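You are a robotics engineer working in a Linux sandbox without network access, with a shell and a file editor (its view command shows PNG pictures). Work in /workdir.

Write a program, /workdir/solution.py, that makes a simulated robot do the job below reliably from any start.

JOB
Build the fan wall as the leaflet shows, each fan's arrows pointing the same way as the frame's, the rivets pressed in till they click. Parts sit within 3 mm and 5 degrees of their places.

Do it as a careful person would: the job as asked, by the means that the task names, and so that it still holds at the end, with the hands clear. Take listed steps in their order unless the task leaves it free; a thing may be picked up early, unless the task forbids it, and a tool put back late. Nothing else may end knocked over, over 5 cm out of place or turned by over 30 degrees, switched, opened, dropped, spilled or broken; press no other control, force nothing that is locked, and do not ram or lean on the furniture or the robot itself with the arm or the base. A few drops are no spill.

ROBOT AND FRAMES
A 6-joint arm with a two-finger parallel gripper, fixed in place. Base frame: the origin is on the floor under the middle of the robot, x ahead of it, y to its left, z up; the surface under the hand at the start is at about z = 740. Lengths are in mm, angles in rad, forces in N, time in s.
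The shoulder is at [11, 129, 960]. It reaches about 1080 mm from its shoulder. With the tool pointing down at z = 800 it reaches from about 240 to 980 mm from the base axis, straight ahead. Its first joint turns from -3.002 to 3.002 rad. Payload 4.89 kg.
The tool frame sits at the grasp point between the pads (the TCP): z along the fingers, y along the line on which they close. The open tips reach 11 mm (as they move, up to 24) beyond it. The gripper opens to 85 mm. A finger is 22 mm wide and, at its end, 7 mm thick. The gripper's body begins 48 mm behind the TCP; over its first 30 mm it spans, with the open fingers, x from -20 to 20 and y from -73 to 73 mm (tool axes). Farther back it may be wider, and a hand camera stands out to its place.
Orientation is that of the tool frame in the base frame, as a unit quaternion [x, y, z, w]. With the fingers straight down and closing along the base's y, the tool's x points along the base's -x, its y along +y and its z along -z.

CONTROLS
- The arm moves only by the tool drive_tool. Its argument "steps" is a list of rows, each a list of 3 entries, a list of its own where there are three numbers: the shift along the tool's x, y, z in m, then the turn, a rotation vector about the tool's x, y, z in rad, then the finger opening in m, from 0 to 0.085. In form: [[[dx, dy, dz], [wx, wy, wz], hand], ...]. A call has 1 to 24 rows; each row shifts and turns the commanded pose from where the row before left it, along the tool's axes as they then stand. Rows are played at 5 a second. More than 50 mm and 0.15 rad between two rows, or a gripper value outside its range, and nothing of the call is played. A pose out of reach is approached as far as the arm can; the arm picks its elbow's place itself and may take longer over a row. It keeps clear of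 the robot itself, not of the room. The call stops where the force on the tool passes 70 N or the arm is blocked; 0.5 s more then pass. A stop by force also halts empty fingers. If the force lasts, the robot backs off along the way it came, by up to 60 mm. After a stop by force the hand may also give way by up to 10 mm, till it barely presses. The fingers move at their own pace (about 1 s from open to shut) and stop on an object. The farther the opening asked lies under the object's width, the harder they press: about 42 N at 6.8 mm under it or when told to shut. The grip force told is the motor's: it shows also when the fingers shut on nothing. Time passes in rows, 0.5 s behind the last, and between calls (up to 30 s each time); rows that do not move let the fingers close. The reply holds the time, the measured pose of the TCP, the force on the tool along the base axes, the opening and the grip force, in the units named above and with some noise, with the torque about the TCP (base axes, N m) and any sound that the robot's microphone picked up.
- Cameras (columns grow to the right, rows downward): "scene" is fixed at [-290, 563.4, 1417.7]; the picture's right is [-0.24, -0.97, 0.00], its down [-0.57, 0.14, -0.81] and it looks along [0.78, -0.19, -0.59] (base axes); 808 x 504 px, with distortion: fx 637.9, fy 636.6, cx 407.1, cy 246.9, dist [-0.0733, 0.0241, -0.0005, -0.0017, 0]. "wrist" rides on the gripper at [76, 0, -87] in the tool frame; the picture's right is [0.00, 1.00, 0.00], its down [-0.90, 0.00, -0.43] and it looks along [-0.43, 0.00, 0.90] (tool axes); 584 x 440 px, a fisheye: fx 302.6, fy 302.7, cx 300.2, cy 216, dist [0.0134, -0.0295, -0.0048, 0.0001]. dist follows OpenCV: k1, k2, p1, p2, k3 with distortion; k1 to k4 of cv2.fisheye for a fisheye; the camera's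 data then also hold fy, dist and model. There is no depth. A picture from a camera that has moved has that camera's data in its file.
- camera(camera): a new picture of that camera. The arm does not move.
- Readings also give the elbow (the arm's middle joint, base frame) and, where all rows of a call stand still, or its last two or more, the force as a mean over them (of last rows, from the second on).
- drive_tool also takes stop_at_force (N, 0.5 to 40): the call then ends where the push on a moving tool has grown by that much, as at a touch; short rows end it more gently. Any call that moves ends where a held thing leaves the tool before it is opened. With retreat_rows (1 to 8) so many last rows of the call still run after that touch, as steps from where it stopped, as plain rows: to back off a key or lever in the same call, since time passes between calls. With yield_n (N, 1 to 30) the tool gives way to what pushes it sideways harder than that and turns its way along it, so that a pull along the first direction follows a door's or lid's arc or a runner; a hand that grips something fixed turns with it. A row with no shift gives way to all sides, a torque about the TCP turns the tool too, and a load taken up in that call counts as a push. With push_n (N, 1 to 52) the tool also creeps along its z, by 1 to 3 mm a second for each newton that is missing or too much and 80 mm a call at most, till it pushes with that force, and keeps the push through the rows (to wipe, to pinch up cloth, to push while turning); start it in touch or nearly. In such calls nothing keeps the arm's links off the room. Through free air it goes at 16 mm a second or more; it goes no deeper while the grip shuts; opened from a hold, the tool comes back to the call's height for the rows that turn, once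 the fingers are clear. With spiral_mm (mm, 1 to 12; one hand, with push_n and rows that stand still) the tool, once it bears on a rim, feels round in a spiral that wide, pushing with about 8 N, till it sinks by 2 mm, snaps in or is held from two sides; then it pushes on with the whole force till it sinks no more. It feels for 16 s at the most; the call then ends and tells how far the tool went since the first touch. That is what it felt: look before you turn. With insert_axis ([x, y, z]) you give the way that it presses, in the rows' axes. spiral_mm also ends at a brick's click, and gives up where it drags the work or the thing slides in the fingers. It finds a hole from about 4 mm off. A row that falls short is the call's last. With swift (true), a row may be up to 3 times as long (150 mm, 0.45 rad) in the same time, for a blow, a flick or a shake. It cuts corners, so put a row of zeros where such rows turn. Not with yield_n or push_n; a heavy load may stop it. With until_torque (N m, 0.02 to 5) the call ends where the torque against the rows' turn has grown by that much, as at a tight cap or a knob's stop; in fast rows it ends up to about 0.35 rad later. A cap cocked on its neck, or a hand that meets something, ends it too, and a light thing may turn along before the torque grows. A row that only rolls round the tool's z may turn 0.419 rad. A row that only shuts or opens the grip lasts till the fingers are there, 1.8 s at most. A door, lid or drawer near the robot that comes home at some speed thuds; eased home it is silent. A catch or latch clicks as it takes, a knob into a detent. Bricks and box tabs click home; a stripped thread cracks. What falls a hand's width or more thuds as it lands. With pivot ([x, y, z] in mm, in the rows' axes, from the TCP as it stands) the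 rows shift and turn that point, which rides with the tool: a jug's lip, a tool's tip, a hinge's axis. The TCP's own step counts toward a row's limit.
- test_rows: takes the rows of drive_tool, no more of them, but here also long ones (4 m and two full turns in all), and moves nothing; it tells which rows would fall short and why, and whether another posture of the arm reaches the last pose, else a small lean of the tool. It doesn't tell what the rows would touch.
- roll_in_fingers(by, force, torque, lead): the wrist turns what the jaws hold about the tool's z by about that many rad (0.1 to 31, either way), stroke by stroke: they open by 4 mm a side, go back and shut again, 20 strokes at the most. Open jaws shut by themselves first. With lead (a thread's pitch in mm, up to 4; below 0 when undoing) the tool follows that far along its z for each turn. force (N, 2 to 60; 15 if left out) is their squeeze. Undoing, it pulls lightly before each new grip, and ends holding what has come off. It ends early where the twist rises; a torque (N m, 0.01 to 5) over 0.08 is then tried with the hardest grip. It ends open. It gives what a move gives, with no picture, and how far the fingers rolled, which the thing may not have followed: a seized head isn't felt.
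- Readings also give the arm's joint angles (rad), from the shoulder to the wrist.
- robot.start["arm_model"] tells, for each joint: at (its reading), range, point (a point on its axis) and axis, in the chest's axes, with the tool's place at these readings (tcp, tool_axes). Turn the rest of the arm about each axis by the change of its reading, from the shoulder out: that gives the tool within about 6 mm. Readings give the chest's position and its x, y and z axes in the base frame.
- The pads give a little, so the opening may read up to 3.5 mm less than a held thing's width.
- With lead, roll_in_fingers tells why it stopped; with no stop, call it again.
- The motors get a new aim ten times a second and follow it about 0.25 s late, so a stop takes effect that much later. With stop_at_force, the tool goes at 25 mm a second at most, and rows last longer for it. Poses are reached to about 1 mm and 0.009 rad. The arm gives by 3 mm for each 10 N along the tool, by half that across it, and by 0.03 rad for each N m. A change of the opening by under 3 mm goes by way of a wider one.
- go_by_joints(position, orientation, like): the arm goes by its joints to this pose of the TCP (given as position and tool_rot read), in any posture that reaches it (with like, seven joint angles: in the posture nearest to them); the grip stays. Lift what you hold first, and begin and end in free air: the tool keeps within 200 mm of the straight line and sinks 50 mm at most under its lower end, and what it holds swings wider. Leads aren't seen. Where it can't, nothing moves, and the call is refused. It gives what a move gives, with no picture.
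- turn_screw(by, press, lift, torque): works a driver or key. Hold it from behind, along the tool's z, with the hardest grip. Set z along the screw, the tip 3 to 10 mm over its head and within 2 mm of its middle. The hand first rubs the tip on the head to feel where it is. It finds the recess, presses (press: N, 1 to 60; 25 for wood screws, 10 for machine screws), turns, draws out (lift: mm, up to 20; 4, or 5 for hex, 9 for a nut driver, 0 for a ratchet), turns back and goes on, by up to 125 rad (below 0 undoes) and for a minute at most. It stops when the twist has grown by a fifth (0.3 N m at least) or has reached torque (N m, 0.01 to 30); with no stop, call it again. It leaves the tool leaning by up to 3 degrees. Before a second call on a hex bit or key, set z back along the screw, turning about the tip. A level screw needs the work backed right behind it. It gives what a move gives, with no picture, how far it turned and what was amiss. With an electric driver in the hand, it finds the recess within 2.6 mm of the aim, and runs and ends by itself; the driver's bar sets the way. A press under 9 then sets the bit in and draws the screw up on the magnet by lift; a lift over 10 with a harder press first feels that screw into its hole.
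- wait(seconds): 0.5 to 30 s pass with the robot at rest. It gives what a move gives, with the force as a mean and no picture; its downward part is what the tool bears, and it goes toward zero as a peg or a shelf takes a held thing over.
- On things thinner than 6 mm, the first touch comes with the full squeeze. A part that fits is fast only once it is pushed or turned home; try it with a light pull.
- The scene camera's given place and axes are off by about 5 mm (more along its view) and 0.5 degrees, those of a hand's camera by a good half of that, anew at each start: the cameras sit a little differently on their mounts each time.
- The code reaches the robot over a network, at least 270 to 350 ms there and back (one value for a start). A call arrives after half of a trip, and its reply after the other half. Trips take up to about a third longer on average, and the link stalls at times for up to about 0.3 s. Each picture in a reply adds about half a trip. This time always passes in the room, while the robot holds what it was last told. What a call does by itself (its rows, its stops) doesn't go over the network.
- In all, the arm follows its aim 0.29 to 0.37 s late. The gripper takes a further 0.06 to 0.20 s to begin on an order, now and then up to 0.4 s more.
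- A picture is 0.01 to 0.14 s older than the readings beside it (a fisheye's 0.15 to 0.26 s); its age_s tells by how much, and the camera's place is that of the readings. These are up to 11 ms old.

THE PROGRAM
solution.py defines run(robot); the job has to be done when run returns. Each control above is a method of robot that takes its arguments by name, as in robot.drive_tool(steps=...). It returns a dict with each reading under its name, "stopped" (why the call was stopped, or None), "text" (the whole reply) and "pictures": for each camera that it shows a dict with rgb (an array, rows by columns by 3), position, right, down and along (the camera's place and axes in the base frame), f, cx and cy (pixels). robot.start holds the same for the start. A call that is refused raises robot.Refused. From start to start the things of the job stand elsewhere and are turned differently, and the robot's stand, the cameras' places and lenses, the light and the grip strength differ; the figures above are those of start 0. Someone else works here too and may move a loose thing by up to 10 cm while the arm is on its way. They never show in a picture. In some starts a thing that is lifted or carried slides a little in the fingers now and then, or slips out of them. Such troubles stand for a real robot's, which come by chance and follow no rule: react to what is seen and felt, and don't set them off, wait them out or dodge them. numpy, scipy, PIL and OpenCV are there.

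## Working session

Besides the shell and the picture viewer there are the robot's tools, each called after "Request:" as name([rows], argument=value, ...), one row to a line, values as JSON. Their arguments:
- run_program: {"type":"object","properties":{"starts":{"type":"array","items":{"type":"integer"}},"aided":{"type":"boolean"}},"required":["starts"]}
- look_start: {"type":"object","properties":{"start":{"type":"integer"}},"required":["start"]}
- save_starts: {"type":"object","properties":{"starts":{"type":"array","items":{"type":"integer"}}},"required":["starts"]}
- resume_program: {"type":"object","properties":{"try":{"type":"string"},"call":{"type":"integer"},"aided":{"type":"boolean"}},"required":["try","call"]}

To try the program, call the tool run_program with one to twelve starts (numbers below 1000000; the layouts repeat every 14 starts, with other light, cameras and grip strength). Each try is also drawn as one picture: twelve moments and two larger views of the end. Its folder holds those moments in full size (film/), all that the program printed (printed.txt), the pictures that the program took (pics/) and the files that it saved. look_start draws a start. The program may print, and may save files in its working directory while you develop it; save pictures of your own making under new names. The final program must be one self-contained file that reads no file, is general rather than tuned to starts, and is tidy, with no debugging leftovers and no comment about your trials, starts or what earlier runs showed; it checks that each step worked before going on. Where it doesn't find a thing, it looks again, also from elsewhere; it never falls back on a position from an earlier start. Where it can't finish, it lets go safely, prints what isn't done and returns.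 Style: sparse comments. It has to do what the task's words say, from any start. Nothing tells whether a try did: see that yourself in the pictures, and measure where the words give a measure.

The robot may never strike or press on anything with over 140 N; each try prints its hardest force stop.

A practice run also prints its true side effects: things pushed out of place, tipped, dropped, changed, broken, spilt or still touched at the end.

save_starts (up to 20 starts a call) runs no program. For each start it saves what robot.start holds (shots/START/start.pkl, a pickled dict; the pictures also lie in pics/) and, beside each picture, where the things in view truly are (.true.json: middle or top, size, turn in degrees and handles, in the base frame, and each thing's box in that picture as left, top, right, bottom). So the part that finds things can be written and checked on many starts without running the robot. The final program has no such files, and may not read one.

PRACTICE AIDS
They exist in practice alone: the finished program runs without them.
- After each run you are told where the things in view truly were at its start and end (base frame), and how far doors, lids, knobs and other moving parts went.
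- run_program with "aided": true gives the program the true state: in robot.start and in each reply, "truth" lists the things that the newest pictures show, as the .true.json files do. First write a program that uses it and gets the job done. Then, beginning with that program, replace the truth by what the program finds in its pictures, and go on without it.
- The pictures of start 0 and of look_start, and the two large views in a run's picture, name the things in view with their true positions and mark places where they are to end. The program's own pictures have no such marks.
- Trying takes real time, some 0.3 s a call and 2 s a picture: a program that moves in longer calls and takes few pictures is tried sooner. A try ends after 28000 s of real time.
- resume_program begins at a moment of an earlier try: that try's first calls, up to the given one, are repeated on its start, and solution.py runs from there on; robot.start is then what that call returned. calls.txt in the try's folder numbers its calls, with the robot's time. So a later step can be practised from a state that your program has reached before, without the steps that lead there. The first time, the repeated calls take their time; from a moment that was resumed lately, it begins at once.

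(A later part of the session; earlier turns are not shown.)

Request:
run_program(starts=[2054,102,103,104,105,106,107,109], aided=true)

```text
start 2054: the program ran to its end; ended at 1834 s after 850 calls; force stops 0; side effects: none; picture: runs/022_start2054/film.png
truly, at the start (base frame, mm): fan frame middle [545.0, 483.0, 787.0], turned 119.0 degrees; bay fan middle [276.0, 794.0, 780.0], turned 50.0 degrees; finger guard middle [714.0, 196.0, 794.0], turned -52.0 degrees; bay fan middle [292.0, 490.0, 780.0], turned 34.0 degrees; finger guard middle [750.0, 224.0, 794.0], turned -52.0 degrees; bay fan middle [243.0, 656.0, 780.0], turned -75.0 degrees; finger guard middle [786.0, 251.0, 794.0], turned -52.0 degrees; top rail middle [460.0, 344.0, 758.0], turned -37.0 degrees; push rivet middle [625.0, 149.0, 748.0], turned 49.0 degrees; push rivet middle [798.0, 419.0, 748.0], turned 49.0 degrees; push rivet middle [804.0, 148.0, 748.0], turned -66.0 degrees; push rivet middle [897.0, 64.0, 748.0], turned 89.0 degrees; rivet holder middle [697.0, 131.0, 753.0], turned -45.0 degrees; guard rack middle [750.0, 224.0, 749.0], turned -52.0 degrees
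truly, at the end (base frame, mm): fan frame middle [545.0, 483.0, 787.0], turned 119.0 degrees; bay fan middle [582.0, 392.0, 784.0], turned 120.0 degrees; finger guard middle [606.0, 405.0, 792.0], turned -61.0 degrees; bay fan middle [535.0, 477.0, 784.0], turned 119.0 degrees; finger guard middle [509.0, 575.0, 792.0], turned 119.0 degrees; bay fan middle [486.0, 563.0, 784.0], turned 120.0 degrees; finger guard middle [557.0, 491.0, 792.0], turned -61.0 degrees; top rail middle [535.0, 477.0, 843.0], turned -61.0 degrees; push rivet middle [462.0, 605.0, 831.0], turned 137.0 degrees; push rivet middle [510.0, 520.0, 831.0], turned 119.0 degrees; push rivet middle [607.0, 349.0, 831.0], turned 123.0 degrees; push rivet middle [558.0, 435.0, 831.0], turned 112.0 degrees; leaflet middle [839.0, 590.0, 873.0], turned -51.0 degrees
guard 1 stopped in row 13: the held thing left t
solution.py:599: RuntimeWarning: overflow encountered in multiply
  near_mat = cv2.distanceTransform((~mat).astype(np.uint8), cv2.DIST_L2, 3) * rest.cell < max(span, 110)
guard 3 no guard can be taken

start 102: the program ran to its end; ended at 4 s after 4 calls; force stops 0; side effects: none; picture: runs/022_start102/film.png
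truly, at the start (base frame, mm): fan frame middle [501.0, 522.0, 787.0], turned -28.0 degrees; bay fan middle [383.0, 750.0, 780.0], turned 132.0 degrees; finger guard middle [869.0, 278.0, 794.0], turned -21.0 degrees; bay fan middle [227.0, 622.0, 780.0], turned 156.0 degrees; finger guard middle [886.0, 320.0, 794.0], turned -21.0 degrees; bay fan middle [302.0, 706.0, 780.0], turned 68.0 degrees; finger guard middle [902.0, 362.0, 794.0], turned -21.0 degrees; top rail middle [410.0, 391.0, 758.0], turned -39.0 degrees; push rivet middle [922.0, 164.0, 748.0], turned 151.0 degrees; push rivet middle [767.0, 23.0, 748.0], turned 50.0 degrees; push rivet middle [653.0, 277.0, 748.0], turned 157.0 degrees; push rivet middle [621.0, 113.0, 748.0], turned 126.0 degrees
truly, at the end (base frame, mm): fan frame middle [501.0, 522.0, 787.0], turned -28.0 degrees; bay fan middle [383.0, 750.0, 780.0], turned 132.0 degrees; finger guard middle [869.0, 278.0, 794.0], turned -21.0 degrees; bay fan middle [227.0, 622.0, 780.0], turned 156.0 degrees; finger guard middle [886.0, 320.0, 794.0], turned -21.0 degrees; bay fan middle [302.0, 706.0, 780.0], turned 68.0 degrees; finger guard middle [902.0, 362.0, 794.0], turned -21.0 degrees; top rail middle [410.0, 391.0, 758.0], turned -39.0 degrees; push rivet middle [922.0, 164.0, 748.0], turned 151.0 degrees; push rivet middle [767.0, 23.0, 748.0], turned 50.0 degrees; push rivet middle [653.0, 277.0, 748.0], turned 157.0 degrees; push rivet middle [621.0, 113.0, 748.0], turned 126.0 degrees
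Gave up: the arm fell short
Traceback (most recent call last):
  File "solution.py", line 1812, in build
    found = self.survey()
  File "solution.py", line 1193, in survey
    views += self.sweep(bearings)
             ~~~~~~~~~~^^^^^^^^^^
  File "solution.py", line 1180, in sweep
    self.travel(pose(eye - R @ Mount.nominal[:3, 3], R))
    ~~~~~~~~~~~^^^^^^^^^^^^^^^^^^^^^^^^^^^^^^^^^^^^^^^^^
  File "solution.py", line 1110, in travel
    arm.go(*best[:-1])
    ~~~~~~^^^^^^^^^^^^
  File "solution.py", line 948, in go
    self.play(path)
    ~~~~~~~~~^^^^^^
  File "solution.py", line 935, in play
    raise Upset(self.stopped or 'the arm fell short')
<run_path>.Upset: the arm fell short

During handling of the above exception, another exception occurred:

Traceback (most recent call last):
  File "solution.py", line 1837, in run
    builder.build(left)
    ~~~~~~~~~~~~~^^^^^^
  File "solution.py", line 1815, in build
    found = self.survey()
  File "solution.py", line 1193, in survey
    views += self.sweep(bearings)
             ~~~~~~~~~~^^^^^^^^^^
  File "solution.py", line 1180, in sweep
    self.travel(pose(eye - R @ Mount.nominal[:3, 3], R))
    ~~~~~~~~~~~^^^^^^^^^^^^^^^^^^^^^^^^^^^^^^^^^^^^^^^^^
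  File "solution.py", line 1110, in travel
    arm.go(*best[:-1])
    ~~~~~~^^^^^^^^^^^^
  File "solution.py", line 948, in go
    self.play(path)
    ~~~~~~~~~^^^^^^
  File "solution.py", line 935, in play
    raise Upset(self.stopped or 'the arm fell short')
<run_path>.Upset: the arm fell short
Not done: fan 1, fan 2, fan 3, guard 1, guard 2, guard 3, the top rail, rivet 1, rivet 2, rivet 3, rivet 4

start 103: the program ran to its end; ended at 841 s after 466 calls; force stops 0; side effects: none; picture: runs/022_start103/film.png
truly, at the start (base frame, mm): fan frame middle [510.0, 683.0, 787.0], turned -36.0 degrees; bay fan middle [172.0, 882.0, 780.0], turned 179.0 degrees; finger guard middle [735.0, 328.0, 794.0], turned -36.0 degrees; bay fan middle [153.0, 740.0, 780.0], turned -180.0 degrees; finger guard middle [761.0, 364.0, 794.0], turned -36.0 degrees; bay fan middle [367.0, 915.0, 780.0], turned -60.0 degrees; finger guard middle [787.0, 401.0, 794.0], turned -36.0 degrees; top rail middle [378.0, 541.0, 758.0], turned -47.0 degrees; push rivet middle [505.0, 511.0, 748.0], turned 44.0 degrees; push rivet middle [602.0, 443.0, 748.0], turned -2.0 degrees; push rivet middle [689.0, 471.0, 748.0], turned 5.0 degrees; push rivet middle [552.0, 326.0, 748.0], turned 95.0 degrees
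truly, at the end (base frame, mm): fan frame middle [510.0, 684.0, 787.0], turned -36.0 degrees; bay fan middle [518.0, 693.0, 784.0], turned -36.0 degrees; finger guard middle [502.0, 672.0, 792.0], turned -36.0 degrees; bay fan middle [439.0, 751.0, 784.0], turned -37.0 degrees; finger guard middle [423.0, 730.0, 792.0], turned -36.0 degrees; bay fan middle [597.0, 635.0, 784.0], turned -36.0 degrees; finger guard middle [581.0, 614.0, 792.0], turned -36.0 degrees; top rail middle [517.0, 694.0, 843.0], turned -36.0 degrees; push rivet middle [399.0, 780.0, 831.0], turned 148.0 degrees; push rivet middle [557.0, 664.0, 831.0], turned 158.0 degrees; push rivet middle [478.0, 722.0, 831.0], turned 131.0 degrees; push rivet middle [636.0, 606.0, 831.0], turned 140.0 degrees; leaflet middle [743.0, 787.0, 873.0], turned -38.0 degrees; guard rack middle [761.0, 364.0, 749.0], turned -36.0 degrees; rivet holder middle [661.0, 308.0, 753.0], turned -45.0 degrees

start 104: the program ran to its end; ended at 1139 s after 625 calls; force stops 0; side effects: none; picture: runs/022_start104/film.png
truly, at the start (base frame, mm): fan frame middle [546.0, 499.0, 787.0], turned 135.0 degrees; bay fan middle [255.0, 509.0, 780.0], turned 74.0 degrees; finger guard middle [701.0, 243.0, 794.0], turned -51.0 degrees; bay fan middle [296.0, 676.0, 780.0], turned 120.0 degrees; finger guard middle [736.0, 271.0, 794.0], turned -51.0 degrees; bay fan middle [349.0, 814.0, 780.0], turned -52.0 degrees; finger guard middle [771.0, 299.0, 794.0], turned -51.0 degrees; top rail middle [452.0, 364.0, 758.0], turned -52.0 degrees; push rivet middle [604.0, 122.0, 748.0], turned -176.0 degrees; push rivet middle [915.0, 287.0, 748.0], turned -125.0 degrees; push rivet middle [874.0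, 263.0, 748.0], turned 10.0 degrees; push rivet middle [560.0, 187.0, 748.0], turned 46.0 degrees
truly, at the end (base frame, mm): fan frame middle [546.0, 499.0, 787.0], turned 135.0 degrees; bay fan middle [607.0, 421.0, 784.0], turned 135.0 degrees; finger guard middle [487.0, 579.0, 792.0], turned -45.0 degrees; bay fan middle [469.0, 560.0, 784.0], turned 135.0 degrees; finger guard middle [556.0, 510.0, 792.0], turned -45.0 degrees; bay fan middle [537.0, 491.0, 784.0], turned 135.0 degrees; finger guard middle [626.0, 441.0, 792.0], turned -45.0 degrees; top rail middle [538.0, 491.0, 843.0], turned -45.0 degrees; push rivet middle [503.0, 525.0, 831.0], turned 115.0 degrees; push rivet middle [572.0, 456.0, 831.0], turned 146.0 degrees; push rivet middle [642.0, 387.0, 831.0], turned 119.0 degrees; push rivet middle [434.0, 595.0, 831.0], turned 139.0 degrees; leaflet middle [711.0, 711.0, 873.0], turned -53.0 degrees
fan 1 stopped in row 8: the held thing left th
fan 1 stopped in row 17: the held thing left t
fan 2 stopped in row 15: the held thing left t

start 105: the program ran to its end; ended at 1003 s after 557 calls; force stops 0; side effects: none; picture: runs/022_start105/film.png
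truly, at the start (base frame, mm): fan frame middle [452.0, 577.0, 787.0], turned -45.0 degrees; bay fan middle [178.0, 735.0, 780.0], turned 149.0 degrees; finger guard middle [674.0, 352.0, 794.0], turned -42.0 degrees; bay fan middle [283.0, 759.0, 780.0], turned -153.0 degrees; finger guard middle [705.0, 385.0, 794.0], turned -42.0 degrees; bay fan middle [301.0, 864.0, 780.0], turned 131.0 degrees; finger guard middle [735.0, 418.0, 794.0], turned -42.0 degrees; top rail middle [266.0, 499.0, 758.0], turned -43.0 degrees; push rivet middle [506.0, 228.0, 748.0], turned 73.0 degrees; push rivet middle [559.0, 356.0, 748.0], turned 136.0 degrees; push rivet middle [782.0, 261.0, 748.0], turned 128.0 degrees; push rivet middle [618.0, 420.0, 748.0], turned 150.0 degrees; rivet holder middle [590.0, 237.0, 753.0], turned -45.0 degrees; guard rack middle [705.0, 385.0, 749.0], turned -42.0 degrees; leaflet middle [685.0, 720.0, 873.0], turned -32.0 degrees
truly, at the end (base frame, mm): fan frame middle [452.0, 577.0, 787.0], turned -45.0 degrees; bay fan middle [461.0, 585.0, 784.0], turned -45.0 degrees; finger guard middle [442.0, 566.0, 792.0], turned -45.0 degrees; bay fan middle [392.0, 654.0, 784.0], turned -45.0 degrees; finger guard middle [373.0, 636.0, 792.0], turned -45.0 degrees; bay fan middle [529.0, 516.0, 784.0], turned -45.0 degrees; finger guard middle [511.0, 497.0, 792.0], turned -45.0 degrees; top rail middle [460.0, 586.0, 843.0], turned -45.0 degrees; push rivet middle [356.0, 689.0, 831.0], turned 137.0 degrees; push rivet middle [426.0, 620.0, 831.0], turned 165.0 degrees; push rivet middle [495.0, 551.0, 831.0], turned 159.0 degrees; push rivet middle [564.0, 481.0, 831.0], turned 149.0 degrees; guard rack middle [705.0, 385.0, 749.0],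 turned -42.0 degrees; leaflet middle [685.0, 720.0, 873.0], turned -32.0 degrees; rivet holder middle [590.0, 237.0, 753.0], turned -45.0 degrees
rivet 2 the rivet is not where it was

start 106: the program ran to its end; ended at 916 s after 498 calls; force stops 0; side effects: none; picture: runs/022_start106/film.png
truly, at the start (base frame, mm): fan frame middle [419.0, 498.0, 787.0], turned -49.0 degrees; bay fan middle [212.0, 682.0, 780.0], turned -29.0 degrees; finger guard middle [683.0, 214.0, 794.0], turned -9.0 degrees; bay fan middle [276.0, 741.0, 780.0], turned -33.0 degrees; finger guard middle [691.0, 258.0, 794.0], turned -9.0 degrees; bay fan middle [333.0, 830.0, 780.0], turned -108.0 degrees; finger guard middle [698.0, 302.0, 794.0], turned -9.0 degrees; top rail middle [325.0, 405.0, 758.0], turned 143.0 degrees; push rivet middle [552.0, 306.0, 748.0], turned -19.0 degrees; push rivet middle [634.0, 373.0, 748.0], turned -64.0 degrees; push rivet middle [466.0, 197.0, 748.0], turned 41.0 degrees; push rivet middle [502.0, 152.0, 748.0], turned 31.0 degrees
truly, at the end (base frame, mm): fan frame middle [419.0, 498.0, 787.0], turned -49.0 degrees; bay fan middle [429.0, 507.0, 784.0], turned -49.0 degrees; finger guard middle [472.0, 415.0, 792.0], turned -49.0 degrees; bay fan middle [493.0, 433.0, 784.0], turned -49.0 degrees; finger guard middle [409.0, 489.0, 792.0], turned -49.0 degrees; bay fan middle [365.0, 580.0, 784.0], turned -49.0 degrees; finger guard middle [344.0, 563.0, 792.0], turned -49.0 degrees; top rail middle [428.0, 507.0, 843.0], turned 131.0 degrees; push rivet middle [396.0, 543.0, 831.0], turned 115.0 degrees; push rivet middle [525.0, 395.0, 831.0], turned 130.0 degrees; push rivet middle [460.0, 469.0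, 831.0], turned 139.0 degrees; push rivet middle [332.0, 617.0, 831.0], turned 133.0 degrees; leaflet middle [648.0, 609.0, 873.0], turned -48.0 degrees; guard rack middle [691.0, 258.0, 749.0], turned -9.0 degrees; rivet holder middle [590.0, 166.0, 753.0], turned -45.0 degrees

start 107: the program ran to its end; ended at 1174 s after 649 calls; force stops 0; side effects: none; picture: runs/022_start107/film.png
truly, at the start (base frame, mm): fan frame middle [522.0, 480.0, 787.0], turned -45.0 degrees; bay fan middle [393.0, 677.0, 780.0], turned 25.0 degrees; finger guard middle [727.0, 264.0, 794.0], turned -47.0 degrees; bay fan middle [249.0, 675.0, 780.0], turned 168.0 degrees; finger guard middle [760.0, 295.0, 794.0], turned -47.0 degrees; bay fan middle [395.0, 842.0, 780.0], turned 160.0 degrees; finger guard middle [793.0, 326.0, 794.0], turned -47.0 degrees; top rail middle [412.0, 394.0, 758.0], turned 124.0 degrees; push rivet middle [690.0, 444.0, 748.0], turned 27.0 degrees; push rivet middle [665.0, 85.0, 748.0], turned -82.0 degrees; push rivet middle [889.0, 484.0, 748.0], turned 21.0 degrees; push rivet middle [639.0, 284.0, 748.0], turned 55.0 degrees
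truly, at the end (base frame, mm): fan frame middle [522.0, 480.0, 787.0], turned -45.0 degrees; bay fan middle [600.0, 419.0, 784.0], turned -45.0 degrees; finger guard middle [581.0, 400.0, 792.0], turned -45.0 degrees; bay fan middle [461.0, 558.0, 784.0], turned -45.0 degrees; finger guard middle [512.0, 469.0, 792.0], turned -45.0 degrees; bay fan middle [530.0, 487.0, 784.0], turned -45.0 degrees; finger guard middle [442.0, 539.0, 792.0], turned -45.0 degrees; top rail middle [530.0, 488.0, 843.0], turned 135.0 degrees; push rivet middle [565.0, 453.0, 831.0], turned -45.0 degrees; push rivet middle [496.0, 523.0, 831.0], turned 117.0 degrees; push rivet middle [634.0, 384.0, 831.0], turned 179.0 degrees; push rivet middle [426.0, 592.0, 831.0], turned 132.0 degrees; guard rack middle [760.0, 295.0, 749.0], turned -47.0 degrees; rivet holder middle [661.0, 166.0, 753.0], turned -45.0 degrees; leaflet middle [684.0, 728.0, 873.0], turned -57.0 degrees
rivet 3 stopped in row 9: the held thing left th
rivet 4 the rivet is not where it was

start 109: the program ran to its end; ended at 1048 s after 561 calls; force stops 0; side effects: none; picture: runs/022_start109/film.png
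truly, at the start (base frame, mm): fan frame middle [601.0, 695.0, 787.0], turned -38.0 degrees; bay fan middle [320.0, 859.0, 780.0], turned -63.0 degrees; finger guard middle [753.0, 422.0, 794.0], turned -52.0 degrees; bay fan middle [444.0, 887.0, 780.0], turned 170.0 degrees; finger guard middle [788.0, 450.0, 794.0], turned -52.0 degrees; bay fan middle [268.0, 746.0, 780.0], turned -154.0 degrees; finger guard middle [823.0, 478.0, 794.0], turned -52.0 degrees; top rail middle [496.0, 532.0, 758.0], turned -50.0 degrees; push rivet middle [930.0, 595.0, 748.0], turned -133.0 degrees; push rivet middle [760.0, 539.0, 748.0], turned -43.0 degrees; push rivet middle [673.0, 249.0, 748.0], turned -178.0 degrees; push rivet middle [859.0, 356.0, 748.0], turned 44.0 degrees; rivet holder middle [697.0, 343.0, 753.0], turned -45.0 degrees
truly, at the end (base frame, mm): fan frame middle [601.0, 695.0, 787.0], turned -38.0 degrees; bay fan middle [531.0, 764.0, 784.0], turned -38.0 degrees; finger guard middle [591.0, 684.0, 792.0], turned -38.0 degrees; bay fan middle [685.0, 645.0, 784.0], turned -38.0 degrees; finger guard middle [514.0, 744.0, 792.0], turned -38.0 degrees; bay fan middle [609.0, 705.0, 784.0], turned -38.0 degrees; finger guard middle [670.0, 623.0, 792.0], turned -38.0 degrees; top rail middle [608.0, 705.0, 843.0], turned -38.0 degrees; push rivet middle [724.0, 615.0, 831.0], turned 128.0 degrees; push rivet middle [569.0, 735.0, 831.0], turned 127.0 degrees; push rivet middle [492.0, 795.0, 831.0], turned 140.0 degrees; push rivet middle [647.0, 675.0, 831.0], turned 147.0 degrees; guard rack middle [788.0, 450.0, 749.0], turned -52.0 degrees; leaflet middle [734.0, 915.0, 873.0], turned -57.0 degrees; rivet holder middle [697.0, 343.0, 753.0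], turned -45.0 degrees
```

```bash
cd /workdir; cat runs/022_start102/log.txt | cut -c1-400; cat runs/022_start102/calls.txt; for r in runs/02[0-2]_*; do echo -n "$(head -1 $r/log.txt | grep -o '\[.*\]') "; done
```

```text
  travel 0 short 0.0 to [791.6, -81.4, 1144.2]
   >> ["out of reach, approached as far as the arm can: row 3 (row 3: the arm would meet the robot's body; short by 19.0 mm and 0.035 rad)"]
    22  at [171.2, 371.6, 1072.0] err [-620.3, 453.0, -72.3] [178.9, 189.8, 1353.0] F [-0.6, -0.2, 0.2] M [1.0, 0.0, 5.0] w 85.2
  travel 0 short 0.0 to [171.2, 371.6, 1072.0]
  travel 0 short 0.0 to [791.6, -81.4, 1144.2]
   >> ["out of reach, approached as far as the arm can: row 1 (row 1: the arm would meet the robot's body; short by 41.0 mm and 0.07 rad)"]
    20  at [171.0, 371.7, 1071.9] err [-620.6, 453.1, -72.3] [175.8, 189.8, 1352.9] F [-0.5, 0.2, 0.3] M [-1.0, 0.0, 1.0] w 85.2
  travel 0 short 0.0 to [171.0, 371.7, 1071.9]
1 0.2 s camera
2 2.0 s drive_tool
3 2.4 s camera
4 3.9 s drive_tool
[791.0, -86.5, 1144.2] [795.2, -34.7, 1144.2] [744.0, -272.6, 1144.2] [796.1, -16.6, 1144.2] [795.6, 26.1, 1144.2] [790.5, 90.0, 1144.2] [794.7, -46.8, 1144.2] [775.4, -174.1, 1144.2] [745.5, -268.5, 1144.2] [779.8, -153.9, 1144.2] [793.9, -56.7, 1144.2] [795.6, -24.8, 1144.2] [747.7, -263.6, 1144.2] [779.4, -156.6, 1144.2] [787.9, -109.6, 1144.2] [795.9, 21.1, 1144.2] [791.6, -81.4, 1144.2] [784.0, -133.1, 1144.2] [795.9, 24.5, 1144.2] [785.8, -124.1, 1144.2] [746.2, -266.8, 1144.2] [795.4, -35.8, 1144.2] [771.7, -188.5, 1144.2] [779.8, -153.9, 1144.2] 
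```

Request:
save_starts(starts=[102])

```text
shots/102: start.pkl, pics/000_scene.true.json, pics/000_wrist.true.json
```

View /workdir/runs/022_start102/pics/001_scene.png

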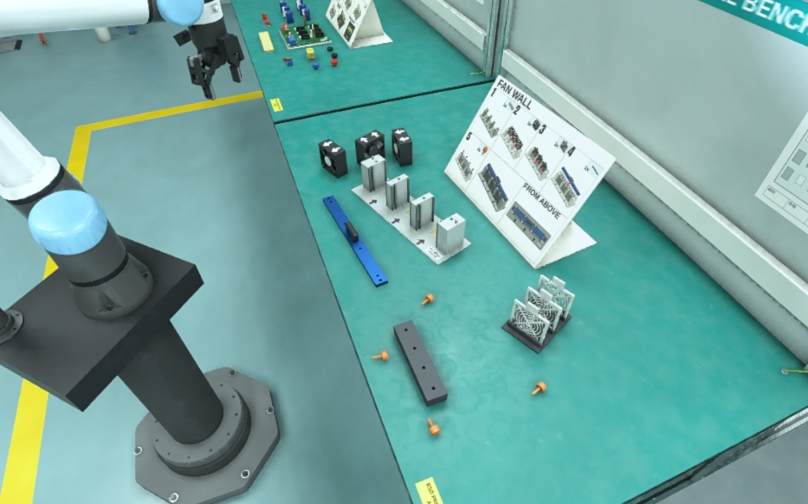

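```bash
cd /workdir && ls && wc -l src/*.py && cat src/d_arm.py
```

```text
dev
pics
runs
shots
solution.py
src
src_v1
src_v2
src_v3
src_v4
src_v5
start0
v
  129 src/a_geometry.py
  340 src/b_shapes.py
  374 src/c_vision.py
  137 src/d_arm.py
  863 src/e_job.py
   30 src/f_dbg.py
 1873 total
# ---------------------------------------------------------------- moving

class Upset(Exception):
    """A step went wrong in a way that calls for a new look."""


class Stuck(Upset):
    """A step can't be done the way things lie."""


class Arm:
    def __init__(self, robot):
        self.robot, self.bias, self.snapped = robot, np.zeros(3), False
        self.base = np.add(robot.start['chest position'], robot.start['arm_model']['point'][0])
        self.read(robot.start)
        self.aim, self.opening, self.trouble = self.T, 85.0, None

    def read(self, reply):
        self.T = pose(reply['position'] + self.bias, Rotation.from_quat(reply['tool_rot']).as_matrix())
        self.width, self.stopped = reply['width'], reply['stopped']
        self.force, self.torque = np.array(reply['ft_force']), np.array(reply['torque'])  #dbg
        self.snapped |= any(line.startswith('heard') and ('snap' in line or 'click' in line)
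                            for line in reply['text'].splitlines())
        note(reply)  #dbg

    def posture(self, T):
        """The first and last joint angles, how far the arm is stretched, and balls round its links."""
        z = T[:3, 2]
        wrist = T[:3, 3] - 242.1 * z - self.base
        first = bearing(wrist) - np.arcsin(134 / max(norm(wrist[:2]), 135))
        out, side = toward(first), toward(first + pi / 2)
        link = unit(np.cross(z, side))
        joint = wrist - 100 * link
        stretch = np.hypot(joint @ out, joint[2])
        last = np.arctan2(np.cross(-link, T[:3, 0]) @ z, -link @ T[:3, 0])
        if stretch > 813 or abs(last) > 2.98 or joint @ out < 220:
            return None
        rise = np.arctan2(joint[2], joint @ out) + np.arccos((425 ** 2 + stretch ** 2 - 392 ** 2) / (850 * stretch))
        elbow = 425 * (cos(rise) * out + sin(rise) * Z)
        points = np.vstack([np.linspace(elbow, joint - 127 * side, 7), np.linspace(wrist, joint - 45 * link, 3),
                            np.linspace(joint, joint - 160 * side, 4), elbow + 70 * side, elbow + 140 * side])
        return first, last, stretch, np.c_[points + self.base, np.full(len(points), 54)]

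    def within_reach(self, T, radius=np.inf):
        inward = unit((self.base - T[:3, 3]) * (1, 1, 0))
        T = shifted(T, inward * max(0, norm((T[:3, 3] - self.base)[:2]) - radius))
        for step in both(*range(0, 400, 4)):
            posture = self.posture(shifted(T, step * inward))
            if posture and posture[2] < 810:
                return shifted(T, step * inward)
        return T

    def split(self, T):
        """An orientation as its lean from the vertical and its yaw, wound as the last joint has it."""
        axis = np.cross(-Z, T[:3, 2])
        lean = unit(axis) * np.arctan2(norm(axis), -T[2, 2])
        yaw, out = bearing(rot(-lean) @ -T[:3, 0]), bearing(T[:3, 3] - self.base)
        posture = self.posture(T)
        near = posture[0] - posture[1] if posture else out - 0.2
        return np.r_[lean, near + wrap(yaw - near)]

    def line(self, A, B, step=42.0):
        a, b = self.split(A), self.split(B)
        if apart(A, B)[1] < 0.1 and abs(b[3] - a[3]) > pi and not (self.posture(A) and self.posture(B)):
            b[3] = a[3] + wrap(b[3] - a[3])
        turn = norm((b - a)[:3]) + abs(b[3] - a[3])
        n = max(1, int(np.ceil(max(apart(A, B)[0] / step, turn * 310 / step))))
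        mix = np.linspace(np.r_[A[:3, 3], a], np.r_[B[:3, 3], b], n + 1)[1:]
        return [pose(m[:3], rot(m[3:6]) @ down(m[6])) for m in mix]

    def play(self, path, **options):
        """Drives through the poses; tells whether the last was reached."""
        for i in range(0, len(path), 24):
            rows, last, before = [], self.aim, self.T
            for T in path[i:i + 24]:
                step = inv(last) @ T
                shift, turn = np.round(step[:3, 3] / 1000, 4), np.round(rotvec(step[:3, :3]), 4)
                rows.append([shift.tolist(), turn.tolist(), self.opening / 1000])
                last = last @ pose(1000 * shift, rot(turn))
            try:
                self.read(self.robot.drive_tool(steps=rows, **options))
            except self.robot.Refused as refusal:
                raise Upset(f'a move was refused: {refusal}')
            if len(rows) > 1 or norm(rows[0][0]) > 0: log('   ', len(rows), options or '', 'at', self.T[:3, 3], 'err', self.T[:3, 3] - last[:3, 3], 1000 * rotvec(self.T[:3, :3] @ last[:3, :3].T), 'F', self.force, 'M', 100 * self.torque, 'w', self.width)  #dbg
            if self.stopped and 'stop_at_force' in options and 'as much as was asked' in self.stopped:
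                way = unit(last[:3, 3] - self.aim[:3, 3])
                self.aim = shifted(self.aim, way * ((self.T - before)[:3, 3] @ way))
                return False
            if self.stopped or apart(self.T, last)[0] > 25:
                self.aim, passed = self.T, np.argmin([sum(apart(T, self.T) * np.array([1, 300])) for T in path])
                self.trouble = path[max(0, passed - 3)][:3, 3]
                raise Upset(self.stopped or 'the arm fell short')
            self.aim = last
            if len(rows) > 8 and not options:
                error = self.T[:3, 3] - last[:3, 3], rotvec(self.T[:3, :3] @ last[:3, :3].T)
                self.aim = shifted(turned(last, 0.2 * error[1], last[:3, 3]), 0.2 * error[0])
        return True

    def go(self, *poses, step=42.0):
        path = []
        for T in poses:
            last = path[-1] if path else self.aim
            if max(apart(last, T)) > 1e-3:
                path += self.line(last, T, step) + [T]
        self.play(path)

    def feel(self, by, force, step=4.0):
        """A straight move that ends at a touch; tells whether it went all the way."""
        n = int(np.ceil(norm(by) / step))
        return self.play([shifted(self.aim, by * (i + 1) / n) for i in range(n)], stop_at_force=force)

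    def sink(self, height, force, step=4.0):
        """Lowers the tool to this height, past touches that give way; tells whether it got there."""
        for _ in range(4):
            before = self.T[2, 3]
            if before < height + 0.5 or self.feel(Z * (height - before), force, step):
                return True
            if before - self.T[2, 3] < 0.8:
                break
        return False

    def settle(self, T, point=(0, 0, 0), within=0.55):
        """Goes to the pose and takes out the arm's own error, at a point that rides with the tool."""
        self.go(shifted(T, self.aim[:3, 3] - self.T[:3, 3]) if apart(self.T, T)[0] < 25 else T)
        for gain in (0.8, 0.6, 0.5, 0.4, 0.4):
            miss = apply(T, point) - apply(self.T, point)
            if norm(miss * (1, 1, 0.6)) < within:
                break
            self.play([shifted(self.aim, gain * miss)])

    def fingers(self, opening):
        if opening != self.opening:
            self.opening = float(opening)
            self.play([self.aim])
            self.play([self.aim])
```

```bash
cd /workdir && sed -n 1,420p src/e_job.py
```

```text
# ---------------------------------------------------------------- the bench

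class Chart:
    """The grid that maps of the table share."""
    cell = 5

    def __init__(self, grid):
        self.corner, self.size = grid[0, 0, :2], len(grid)

    def cells(self, points):
        return np.clip(np.rint((points[..., :2] - self.corner) / self.cell), 0, self.size - 1).astype(np.int32)

    def read(self, image, points):
        cells = self.cells(points)
        return image[cells[..., 1], cells[..., 0]]

    def depth(self, mask):
        """How far inside the mask each place is."""
        padded = np.pad(mask.astype(np.uint8), 1)
        return self.cell * cv2.distanceTransform(padded, cv2.DIST_L2, 3)[1:-1, 1:-1]


class Relief:
    """How high things stand near each place, and how much harm a part could do or come to if it fell there."""

    def __init__(self, chart, inland, things):
        height = np.zeros(inland.shape, np.float32)
        for corners in sorted((corners_of(*b) for b in boxes_of(things)), key=lambda c: c[:, 2].max()):
            cv2.fillConvexPoly(height, cv2.convexHull(chart.cells(corners)), corners[:, 2].max() - TABLE)
        self.near = [cv2.dilate(height, cv2.getStructuringElement(cv2.MORPH_ELLIPSE, (n, n))) for n in (11, 17, 33)]
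        self.chart, self.inland, self.free = chart, inland, ramp(chart.depth(height == 0), 30, 110)

    def harm(self, points, fall):
        inland, free = (self.chart.read(image, points) for image in (self.inland, self.free))
        return (fall + 20) * (3 - 2 * free) + 4000 * np.exp(-inland / (15 + 0.6 * fall))

    def heights(self, way, balls):
        """The least heights along a way that keep the balls clear; neither end goes lower than it is."""
        points = balls[:, :3] @ way[:, :3, :3].transpose(0, 2, 1) + way[:, None, :3, 3]
        under = np.choose(np.digitize(balls[:, 3], (7, 18)), [self.chart.read(near, points) for near in self.near])
        lift = (TABLE + np.maximum(under + 26, 32) - points[..., 2] + balls[:, 3]).max(1)
        lift[[0, -1]] = np.maximum(lift[[0, -1]], 0)
        steps = np.arange(len(way))
        return (way[:, 2, 3] + lift - 26 * np.maximum(abs(steps - steps[:, None]) - 1, 0)).max(1)


class Bench:
    """What is known to be on the table, and looks and moves that keep clear of it."""

    def __init__(self, robot):
        self.robot, self.arm, self.mount = robot, Arm(robot), Mount()
        self.things, self.pictures = [], 0
        self.frame = self.ahead = self.middle = self.chart = self.room = self.inland = None
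        self.held = self.hold = self.width = None

    def others(self, *but):
        return [t for t in self.things if t not in but and t is not self.held]

    def obstacles(self, *but):
        return pack(boxes_of(self.others(*but)))

    def loose(self, shape):
        return [t for t in self.others() if t.shape is shape and not t.slot]

    def look(self):
        arm = self.arm
        arm.play([arm.aim])
        view = View(self.robot.camera(camera='wrist')['pictures']['wrist'], self.mount, arm.width)
        self.pictures += 1
        shift = (view.tool - arm.T)[:3, 3] / min(self.pictures, 12)
        arm.bias, arm.T = arm.bias + shift, shifted(arm.T, shift)
        if self.held:
            self.held.T = view.tool @ self.hold
            view.hand += self.held.boxes(1.5)
        seen(self, view)  #dbg
        return view

    def gap(self, T, balls, boxes):
        """The least gap between the robot and the boxes at this pose; None if it can't be taken."""
        posture = self.arm.posture(T)
        if posture is None:
            return None
        balls = np.vstack([placed(T, balls), posture[3]])
        return clearance(balls, boxes) if (balls[:, 2] - balls[:, 3]).min() > TABLE + 0.5 else -99.0

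    def riding(self):
        carried = [placed(self.hold, self.held.shape.balls)] if self.held else []
        return np.vstack([hand_balls(np.clip(self.arm.width, 0, 85))] + carried)

    def shortfall(self, poses, balls, boxes, bound):
        """By how much a way through the poses comes too close to something."""
        ends = [(T, self.gap(T, balls, boxes) or 0) for T in (poses[0], poses[-1])]
        worst, joint = 0.0, self.arm.posture(poses[0])[1]
        for A, B in zip(poses, poses[1:]):
            for T in self.arm.line(A, B, 24):
                gap = self.gap(T, balls, boxes)
                if gap is None or abs(self.arm.posture(T)[1] - joint) > 1:
                    return np.inf
                joint = self.arm.posture(T)[1]
                need = min([24] + [g - 2 + 0.2 * norm((T - E)[:2, 3]) for E, g in ends])
                worst = max(worst, need - gap + (50 if gap < min(need, 1) else 0))
                if worst >= bound:
                    return worst
        return worst

    def travel(self, goal):
        """Goes up, across and down, as low as is safe."""
        arm, balls, boxes = self.arm, self.riding(), self.obstacles()
        start = arm.aim if arm.posture(arm.aim) else arm.within_reach(arm.aim)

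        def raised(T, height, radius=np.inf):
            return arm.within_reach(shifted(T, Z * max(0, TABLE + height - lowest(T, balls))), radius)

        distance, angle = apart(start, goal)
        ways = [[start, goal]] if distance < 70 and angle < 0.3 else []
        if self.held and not ways and self.carry(start, goal):
            return
        ways += [[start, raised(start, h), raised(start, h, r), raised(goal, h, r), raised(goal, h), goal]
                 for r in (np.inf, 720, 560) for h in (130, 170, 220, 300)]
        best, least = None, 50
        for way in ways:
            short = self.shortfall(way, balls, boxes, least)
            if short < least:
                best, least = way, short
            if least == 0:
                break
        if best is None:
            raise Stuck('no clear way')
        log('  travel', [w is best for w in ways].index(True), 'short %.1f' % least, 'to', goal[:3, 3])  #dbg
        arm.go(*best[:-1])
        self.check_grip()
        arm.go(goal)
        self.check_grip()

    def rise(self):
        arm = self.arm
        goal = arm.within_reach(shifted(arm.aim, Z * max(0, TABLE + 200 - arm.aim[2, 3])))
        try:
            self.travel(goal)
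        except Stuck:
            arm.feel((goal - arm.aim)[:3, 3], 10)

    def relief(self):
        return Relief(self.chart, self.inland, self.others())

    def carry(self, start, goal):
        """Takes the held part low over the table, and where it can, round things and away from the edge."""
        arm, balls, boxes, relief = self.arm, self.riding(), self.obstacles(), self.relief()
        a, b = start[:3, 3], np.r_[goal[:2, 3], start[2, 3]]
        turns = arm.line(start, goal)
        vias = [(a + b) / 2 + (x, y, 0) for x, y in product(range(-420, 421, 70), repeat=2)]
        vias = [p for p in vias if norm(p - a) + norm(p - b) < norm(a - b) + 190]
        vias += [a + out * unit(np.cross(start[:3, 1], Z)) for out in (0, *both(80, 130))]
        ways = []
        for via, T in product(vias, (start, turns[len(turns) // 2], goal)):
            T = pose(via, T[:3, :3])
            if arm.posture(T):
                way = np.array([start] + arm.line(start, T, 40) + arm.line(T, pose(b, goal[:3, :3]), 40))
                way[-1, 2, 3] = goal[2, 3]
                way[:, 2, 3] = relief.heights(way, balls)
                places = (way @ self.hold)[:, :3, 3]
                fall = places[:, 2] - (start @ self.hold)[2, 3] + lowest(start @ self.hold, self.held.shape.balls)
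                ways.append((relief.harm(places, np.maximum(fall - TABLE, 0)).sum(), list(way)))
        for _, way in sorted(ways, key=lambda w: w[0])[:40]:
            if self.shortfall([start, *way, goal], balls, boxes, 5) < 5:
                log('  carry', len(way), 'heights', [round(lowest(T, balls) - TABLE) for T in way], 'to', goal[:3, 3])  #dbg
                arm.play(arm.line(arm.aim, way[0]) + way + way[-1:])
                self.check_grip()
                arm.go(goal)
                self.check_grip()
                return True
        return False

    def holds(self):
        return self.arm.width > self.width - min(0.5 * self.width, 16)

    def check_grip(self):
        if self.held and not self.holds():
            self.arm.trouble = self.arm.T[:3, 3]
            raise Upset(f'the {self.held.shape.name} has slipped out')

    def peek(self, point, distance, yaw, outward=0, sideways=0):
        """A slanting picture of a point (degrees), from nearer to the base where the arm can't get there."""
        out, boxes = bearing(point - self.arm.base), self.obstacles()
        for tilt in deg(np.arange(outward, 55, 12)):
            R = rot(toward(out - pi / 2) * tilt + toward(out) * deg(sideways)) @ down(out + deg(yaw), deg(-14))
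            sight = R @ rot(Y * deg(-18))[:, 2]
            T = pose(point - distance * sight - R @ Mount.nominal[:3, 3], R)
            if (self.gap(T, self.riding(), boxes) or 0) > 25 and placed(T, self.riding())[:, 2].min() > TABLE + 60:
                self.travel(T)
                return [self.look()]
        return []

    def sweep(self, bearings=range(-48, 49, 16)):
        views = []
        for out in self.ahead + deg(bearings):
            R = down(out - pi / 2, deg(-14))
            eye = self.arm.base * (1, 1, 0) + 730 * toward(out) + (TABLE + 470) * Z
            with suppress(Stuck):
                self.travel(pose(eye - R @ Mount.nominal[:3, 3], R))
                views.append(self.look())
        return views

    def survey(self):
        """Finds the frame, measures the camera's mount on it, and finds all the rest."""
        plan = Plan([View(self.robot.camera(camera='scene')['pictures']['scene'])], self.arm.base, 1050, 10, [])
        spokes = plan.grid - self.arm.base
        mat = (np.nan_to_num(plan.layer('clear', 0)) > 0.6) & (norm(spokes[..., :2], axis=2) < 1050)
        self.ahead = np.median(bearing(spokes[mat].T)) if mat.any() else bearing(self.arm.T[:3, 3])
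        self.middle = (self.arm.base + 720 * toward(self.ahead)) * (1, 1, 0) + TABLE * Z
        views = []
        for bearings in (range(-48, 49, 16), (8, 40, 72, 56, 24, -8, -40, -72, -56, -24)):
            views += self.sweep(bearings)
            self.things = find(views, [LEAFLET_STANDS], self.middle, 700, windows=(6, 4, 3, 2))
            for frame in find(views, [FRAME_STANDS], self.middle, 700, self.things, 2, (6, 4, 3, 2)):
                self.things.append(frame)
                close = self.calibrate(frame, views)
                if close:
                    self.frame = frame
                    for leaflet in self.loose(LEAFLET):
                        fit(views, leaflet, ON_TABLE, [frame])
                    self.take_stock(views, self.middle, 750, False)
                    self.map_mat(views + close)
                    return True
                self.things.remove(frame)
        return False

    def calibrate(self, frame, views):
        """Fits the frame and the camera's mount together; gives the close pictures if they agree."""
        centre, others, trials = frame.T[:3, 3] + 50 * Z, self.others(frame), []
        close = [v for yaw in (120, 30, -60, -150) for v in self.peek(centre, 270, yaw)]
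        close += self.peek(centre, 280, -90, 35)
        places = [frame.T] + [place for _, place in search(close, FRAME_STANDS, frame.T[:3, 3], 130, others, 3)]
        for place, way in product(places, FRAME_STANDS.ways):
            trial = frame.moved(place @ way)
            for pictures in (close, close + views):
                fit(pictures, trial, (8, 8, 0.5, 0.001, 0.001, 0.1), others, windows=(9, 6, 4, 3, 2, 2),
                    mount=self.mount)
            log('calibrated', len(close), self.mount.fix[:3, 3], 1000 * rotvec(self.mount.fix[:3, :3]), tell(trial), round(trial.support))  #dbg
            trials.append((trial, self.mount.fix))
            self.mount.fix = np.eye(4)
        best, fix = max(trials, key=lambda t: t[0].support)
        if best.share < 0.77:
            return []
        frame.T, self.mount.fix = best.T, fix
        return close

    def take_stock(self, views, centre, reach, close):
        """Adds the things that the pictures show and that aren't accounted for."""
        for shape, count in STOCK.items():
            missing, found = count - sum(t.shape is shape for t in self.things), []
            for rack in self.loose(RACK) if shape is GUARD and missing else []:
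                found = find(views, [GUARD_STANDS], rack.T[:3, 3], 70, self.things, missing)
                found = [t for t in found if t.share > 0.58]
            if len(found) < missing:
                rests = [r for r in RESTS if r.shape is shape]
                found += find(views, rests, centre, reach, self.things + found, missing - len(found))
            found = [t for t in found if t.share > (0.25 if shape is RIVET and not close else 0.55)]
            sure = [t for t in found if t.share > 0.7]
            if close and shape.grips and len(sure) < missing:
                for thing in find_askew(views, shape, centre, reach, self.things + sure):
                    log('  askew', tell(thing))  #dbg
                    rivals = [t for t in found if overlaps(t, [thing], 0.5)]
                    if thing.share > 0.58 and thing.support > max([35] + [1.25 * t.support for t in rivals]):
                        found = ranked([t for t in found if t not in rivals] + [thing])[:missing]
            self.things += found
            for t in found: log('  stock', tell(t))  #dbg

    def recount(self, views, centre, reach, close):
        """Forgets loose things that the pictures don't show where they were, and takes stock anew."""
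        self.confirm(self.frame, views)
        near = [t for t in self.others() if t.shape in STOCK and not t.slot
                and norm((t.T[:3, 3] - centre)[:2]) < reach - 60]
        lost = [t for t in near if not self.confirm(t, views)]
        self.things = [t for t in self.things if t not in lost]
        self.take_stock(views, centre, reach, close)
        self.things += [t for t in lost if not t.shape.grips and not self.loose(t.shape)]

    def views_of(self, point, distance=340):
        slants = (-90, 0, 30), (-90, 36, 0), (-90, 0, -30), (0, -24, 0)
        return [v for slant in slants for v in self.peek(point * (1, 1, 0) + TABLE * Z, distance, *slant)]

    def look_around(self, point):
        views = self.views_of(point)
        if views:
            self.recount(views, point * (1, 1, 0) + TABLE * Z, 260, True)

    def hunt(self, shape, near):
        """Searches the whole table for a part, at last piece by piece."""
        self.recount(self.sweep(), self.middle, 750, False)
        places = [self.arm.base + r * toward(self.ahead + deg(a)) for r in (600, 880) for a in range(-36, 37, 18)]
        for place in sorted(places, key=lambda p: norm((p - near)[:2])):
            if not self.loose(shape):
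                self.look_around(place)

    def map_mat(self, views):
        """How far each place is from the mat's edge, and from that or a thing on it that is not a part."""
        plan = Plan(views, self.middle, 700, Chart.cell, [])
        mat, self.chart = (np.nan_to_num(plan.layer('clear', 0)) > 0.8).astype(np.uint8), Chart(plan.grid)
        self.inland = self.chart.depth(cv2.fillConvexPoly(np.zeros_like(mat), outline_of(mat), 1))
        for part in (t for t in self.things if t.shape.grips):
            for ball in placed(part.T, part.shape.balls):
                cv2.circle(mat, self.chart.cells(ball).tolist(), int(ball[3] / Chart.cell + 4), 1, -1)
        self.room = self.chart.depth(mat)

    def room_on_mat(self, points):
        return self.chart.read(self.room, points).min()

    def confirm(self, thing, views, windows=(6, 4, 2, 2)):
        """Corrects a thing's place if the pictures show it about where it was."""
        def attempt(alike):
            trial = thing.moved(thing.T @ alike)
            fit(views, trial, NEARLY_THERE if thing.askew else ON_TABLE, self.others(thing), windows=windows)
            return trial

        best = first = attempt(np.eye(4))
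        if first.share < 0.68:
            rivals = [t for t in map(attempt, thing.shape.alikes) if t.share > max(0.7, first.share + 0.15)]
            best = max(rivals + [first], key=lambda t: t.support + 15 * (t is first))
        log('  confirm', tell(best), 'moved %.1f' % apart(best.T, thing.T)[0], '' if best is first else 'ALIKE')  #dbg
        there = best.share > (0.48 if thing is self.frame else 0.56)
        if there:
            self.move(thing, best.T)
        return there

    def move(self, thing, T):
        for part in self.things if thing is self.frame else []:
            if part.slot:
                part.T = T @ inv(thing.T) @ part.T
        thing.T = T

    def track_frame(self, views):
        if self.confirm(self.frame, views):
            return
        centre = self.frame.T[:3, 3]
        views = [v for slant in ((-90, 0, 0), (0, 0, 0), (90, 12, 0)) for v in self.peek(centre, 380, *slant)]
        if not self.confirm(self.frame, views):
            for found in find(views, [FRAME_STANDS], centre, 135, self.loose(LEAFLET), 1, (6, 4, 3, 2)):
                if found.share > 0.5:
                    self.move(self.frame, found.T)
        raise Upset('the frame had to be looked for')


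# ---------------------------------------------------------------- the job

# A seat is a part's pose in the frame; short is how far above it the fingers have to let go.
Seat = namedtuple('Seat', 'cost T short yaw')


class Planner(Bench):
    """Chooses parts, grips, and places to set a part down where it has to be taken a second time."""

    def __init__(self, robot):
        super().__init__(robot)
        self.misses = []

    def rate(self, poses, widths, boxes, least):
        """What it costs to take these poses; infinite if one is out of reach or too close to something."""
        balls, cost = np.vstack([hand_balls(w) for w in widths]), 0.0
        for T in poses:
            gap = self.gap(T, balls, boxes)
            if gap is None or gap < least:
                return np.inf
            _, last, stretch, _ = self.arm.posture(T)
            strain = 0.07 * max(0, stretch - 785, 330 - stretch) + 8 * max(0, abs(last) - 2.6)
            cost = max(cost, 0.35 * max(0, 13 - gap) + strain)
        return cost

    def rate_pick(self, T, grip, boxes, least):
        T = T @ grip.T
        if T[2, 2] > -0.5:
            return np.inf
        poses = [T, shifted(T, 20 * Z), T @ pose(-18 * Z), T @ pose(-36 * Z)]
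        lean = np.arccos(min(1, -T[2, 2]))
        return self.rate(poses, (grip.width, grip.opening), boxes, least) + lean * (2 if T[2, 0] > 0 else 5)

    def seats(self, slot, G, width, boxes):
        """The ways to bring a part, held like this, into its place."""
        for short in (0, 6, 12) if slot.entry > 50 else [0]:
            options = []
            for seat in (slot.T @ twin for twin in slot.shape.twins):
                T = shifted(self.frame.T @ seat @ G, short * Z)
                if T[2, 2] < -0.45:
                    poses = [shifted(T, Z * (slot.entry + 6 - short)), T, T @ pose(-20 * Z)]
                    cost = self.rate(poses, (width, width + slot.release), boxes, 0.5)
                    along = abs(T[:3, 2] @ self.frame.T[:3, 0]) if slot.shape is RIVET else 0
                    if cost < np.inf:
                        options.append(Seat(cost + 8 * along + short, seat, short, self.arm.split(T)[3]))
            if options:
                return options
        return []

    def best_seat(self, seats, start):
        """The cheapest of the seats, counting the turn of the hand that it takes from this pose."""
        yaw = self.arm.split(start)[3]
        seats = [seat._replace(cost=seat.cost + 0.7 * abs(seat.yaw - yaw)) for seat in seats]
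        return min(seats, key=lambda seat: seat.cost)

    def plan(self, slot, margin):
        """A part, a grip, and the stopover that is needed if that grip doesn't suit the part's place."""
        shape, parts = slot.shape, self.loose(slot.shape)
        boxes, final, picks = self.obstacles(*parts), {}, []
        for grip in (g for g in shape.grips if g.exact):
            seats = self.seats(slot, grip.T, grip.width, boxes)
            if seats:
                final[grip] = seats
        for part in parts:
            if shape is RIVET:
                part.T = max((part.T @ twin for twin in shape.twins), key=lambda T: T[2, 0])
            boxes = self.obstacles(part)
            missed = [grip for place, grip in self.misses if norm(place - part.T[:3, 3]) < 25]
            for grip in shape.grips:
                rating = self.rate_pick(part.T, grip, boxes, margin)
                if rating < np.inf:
                    cost = grip.cost + rating + len(missed) + 4 * missed.count(grip)
                    picks.append((cost - 40 * part.askew, part, grip, rating))
        picks.sort(key=lambda p: p[0])
        least, best = np.inf, None
        for cost, part, grip, rating in (p for p in picks if p[2] in final):
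            cost += self.best_seat(final[grip], part.T @ grip.T).cost + 8 * (rating > 7)
```

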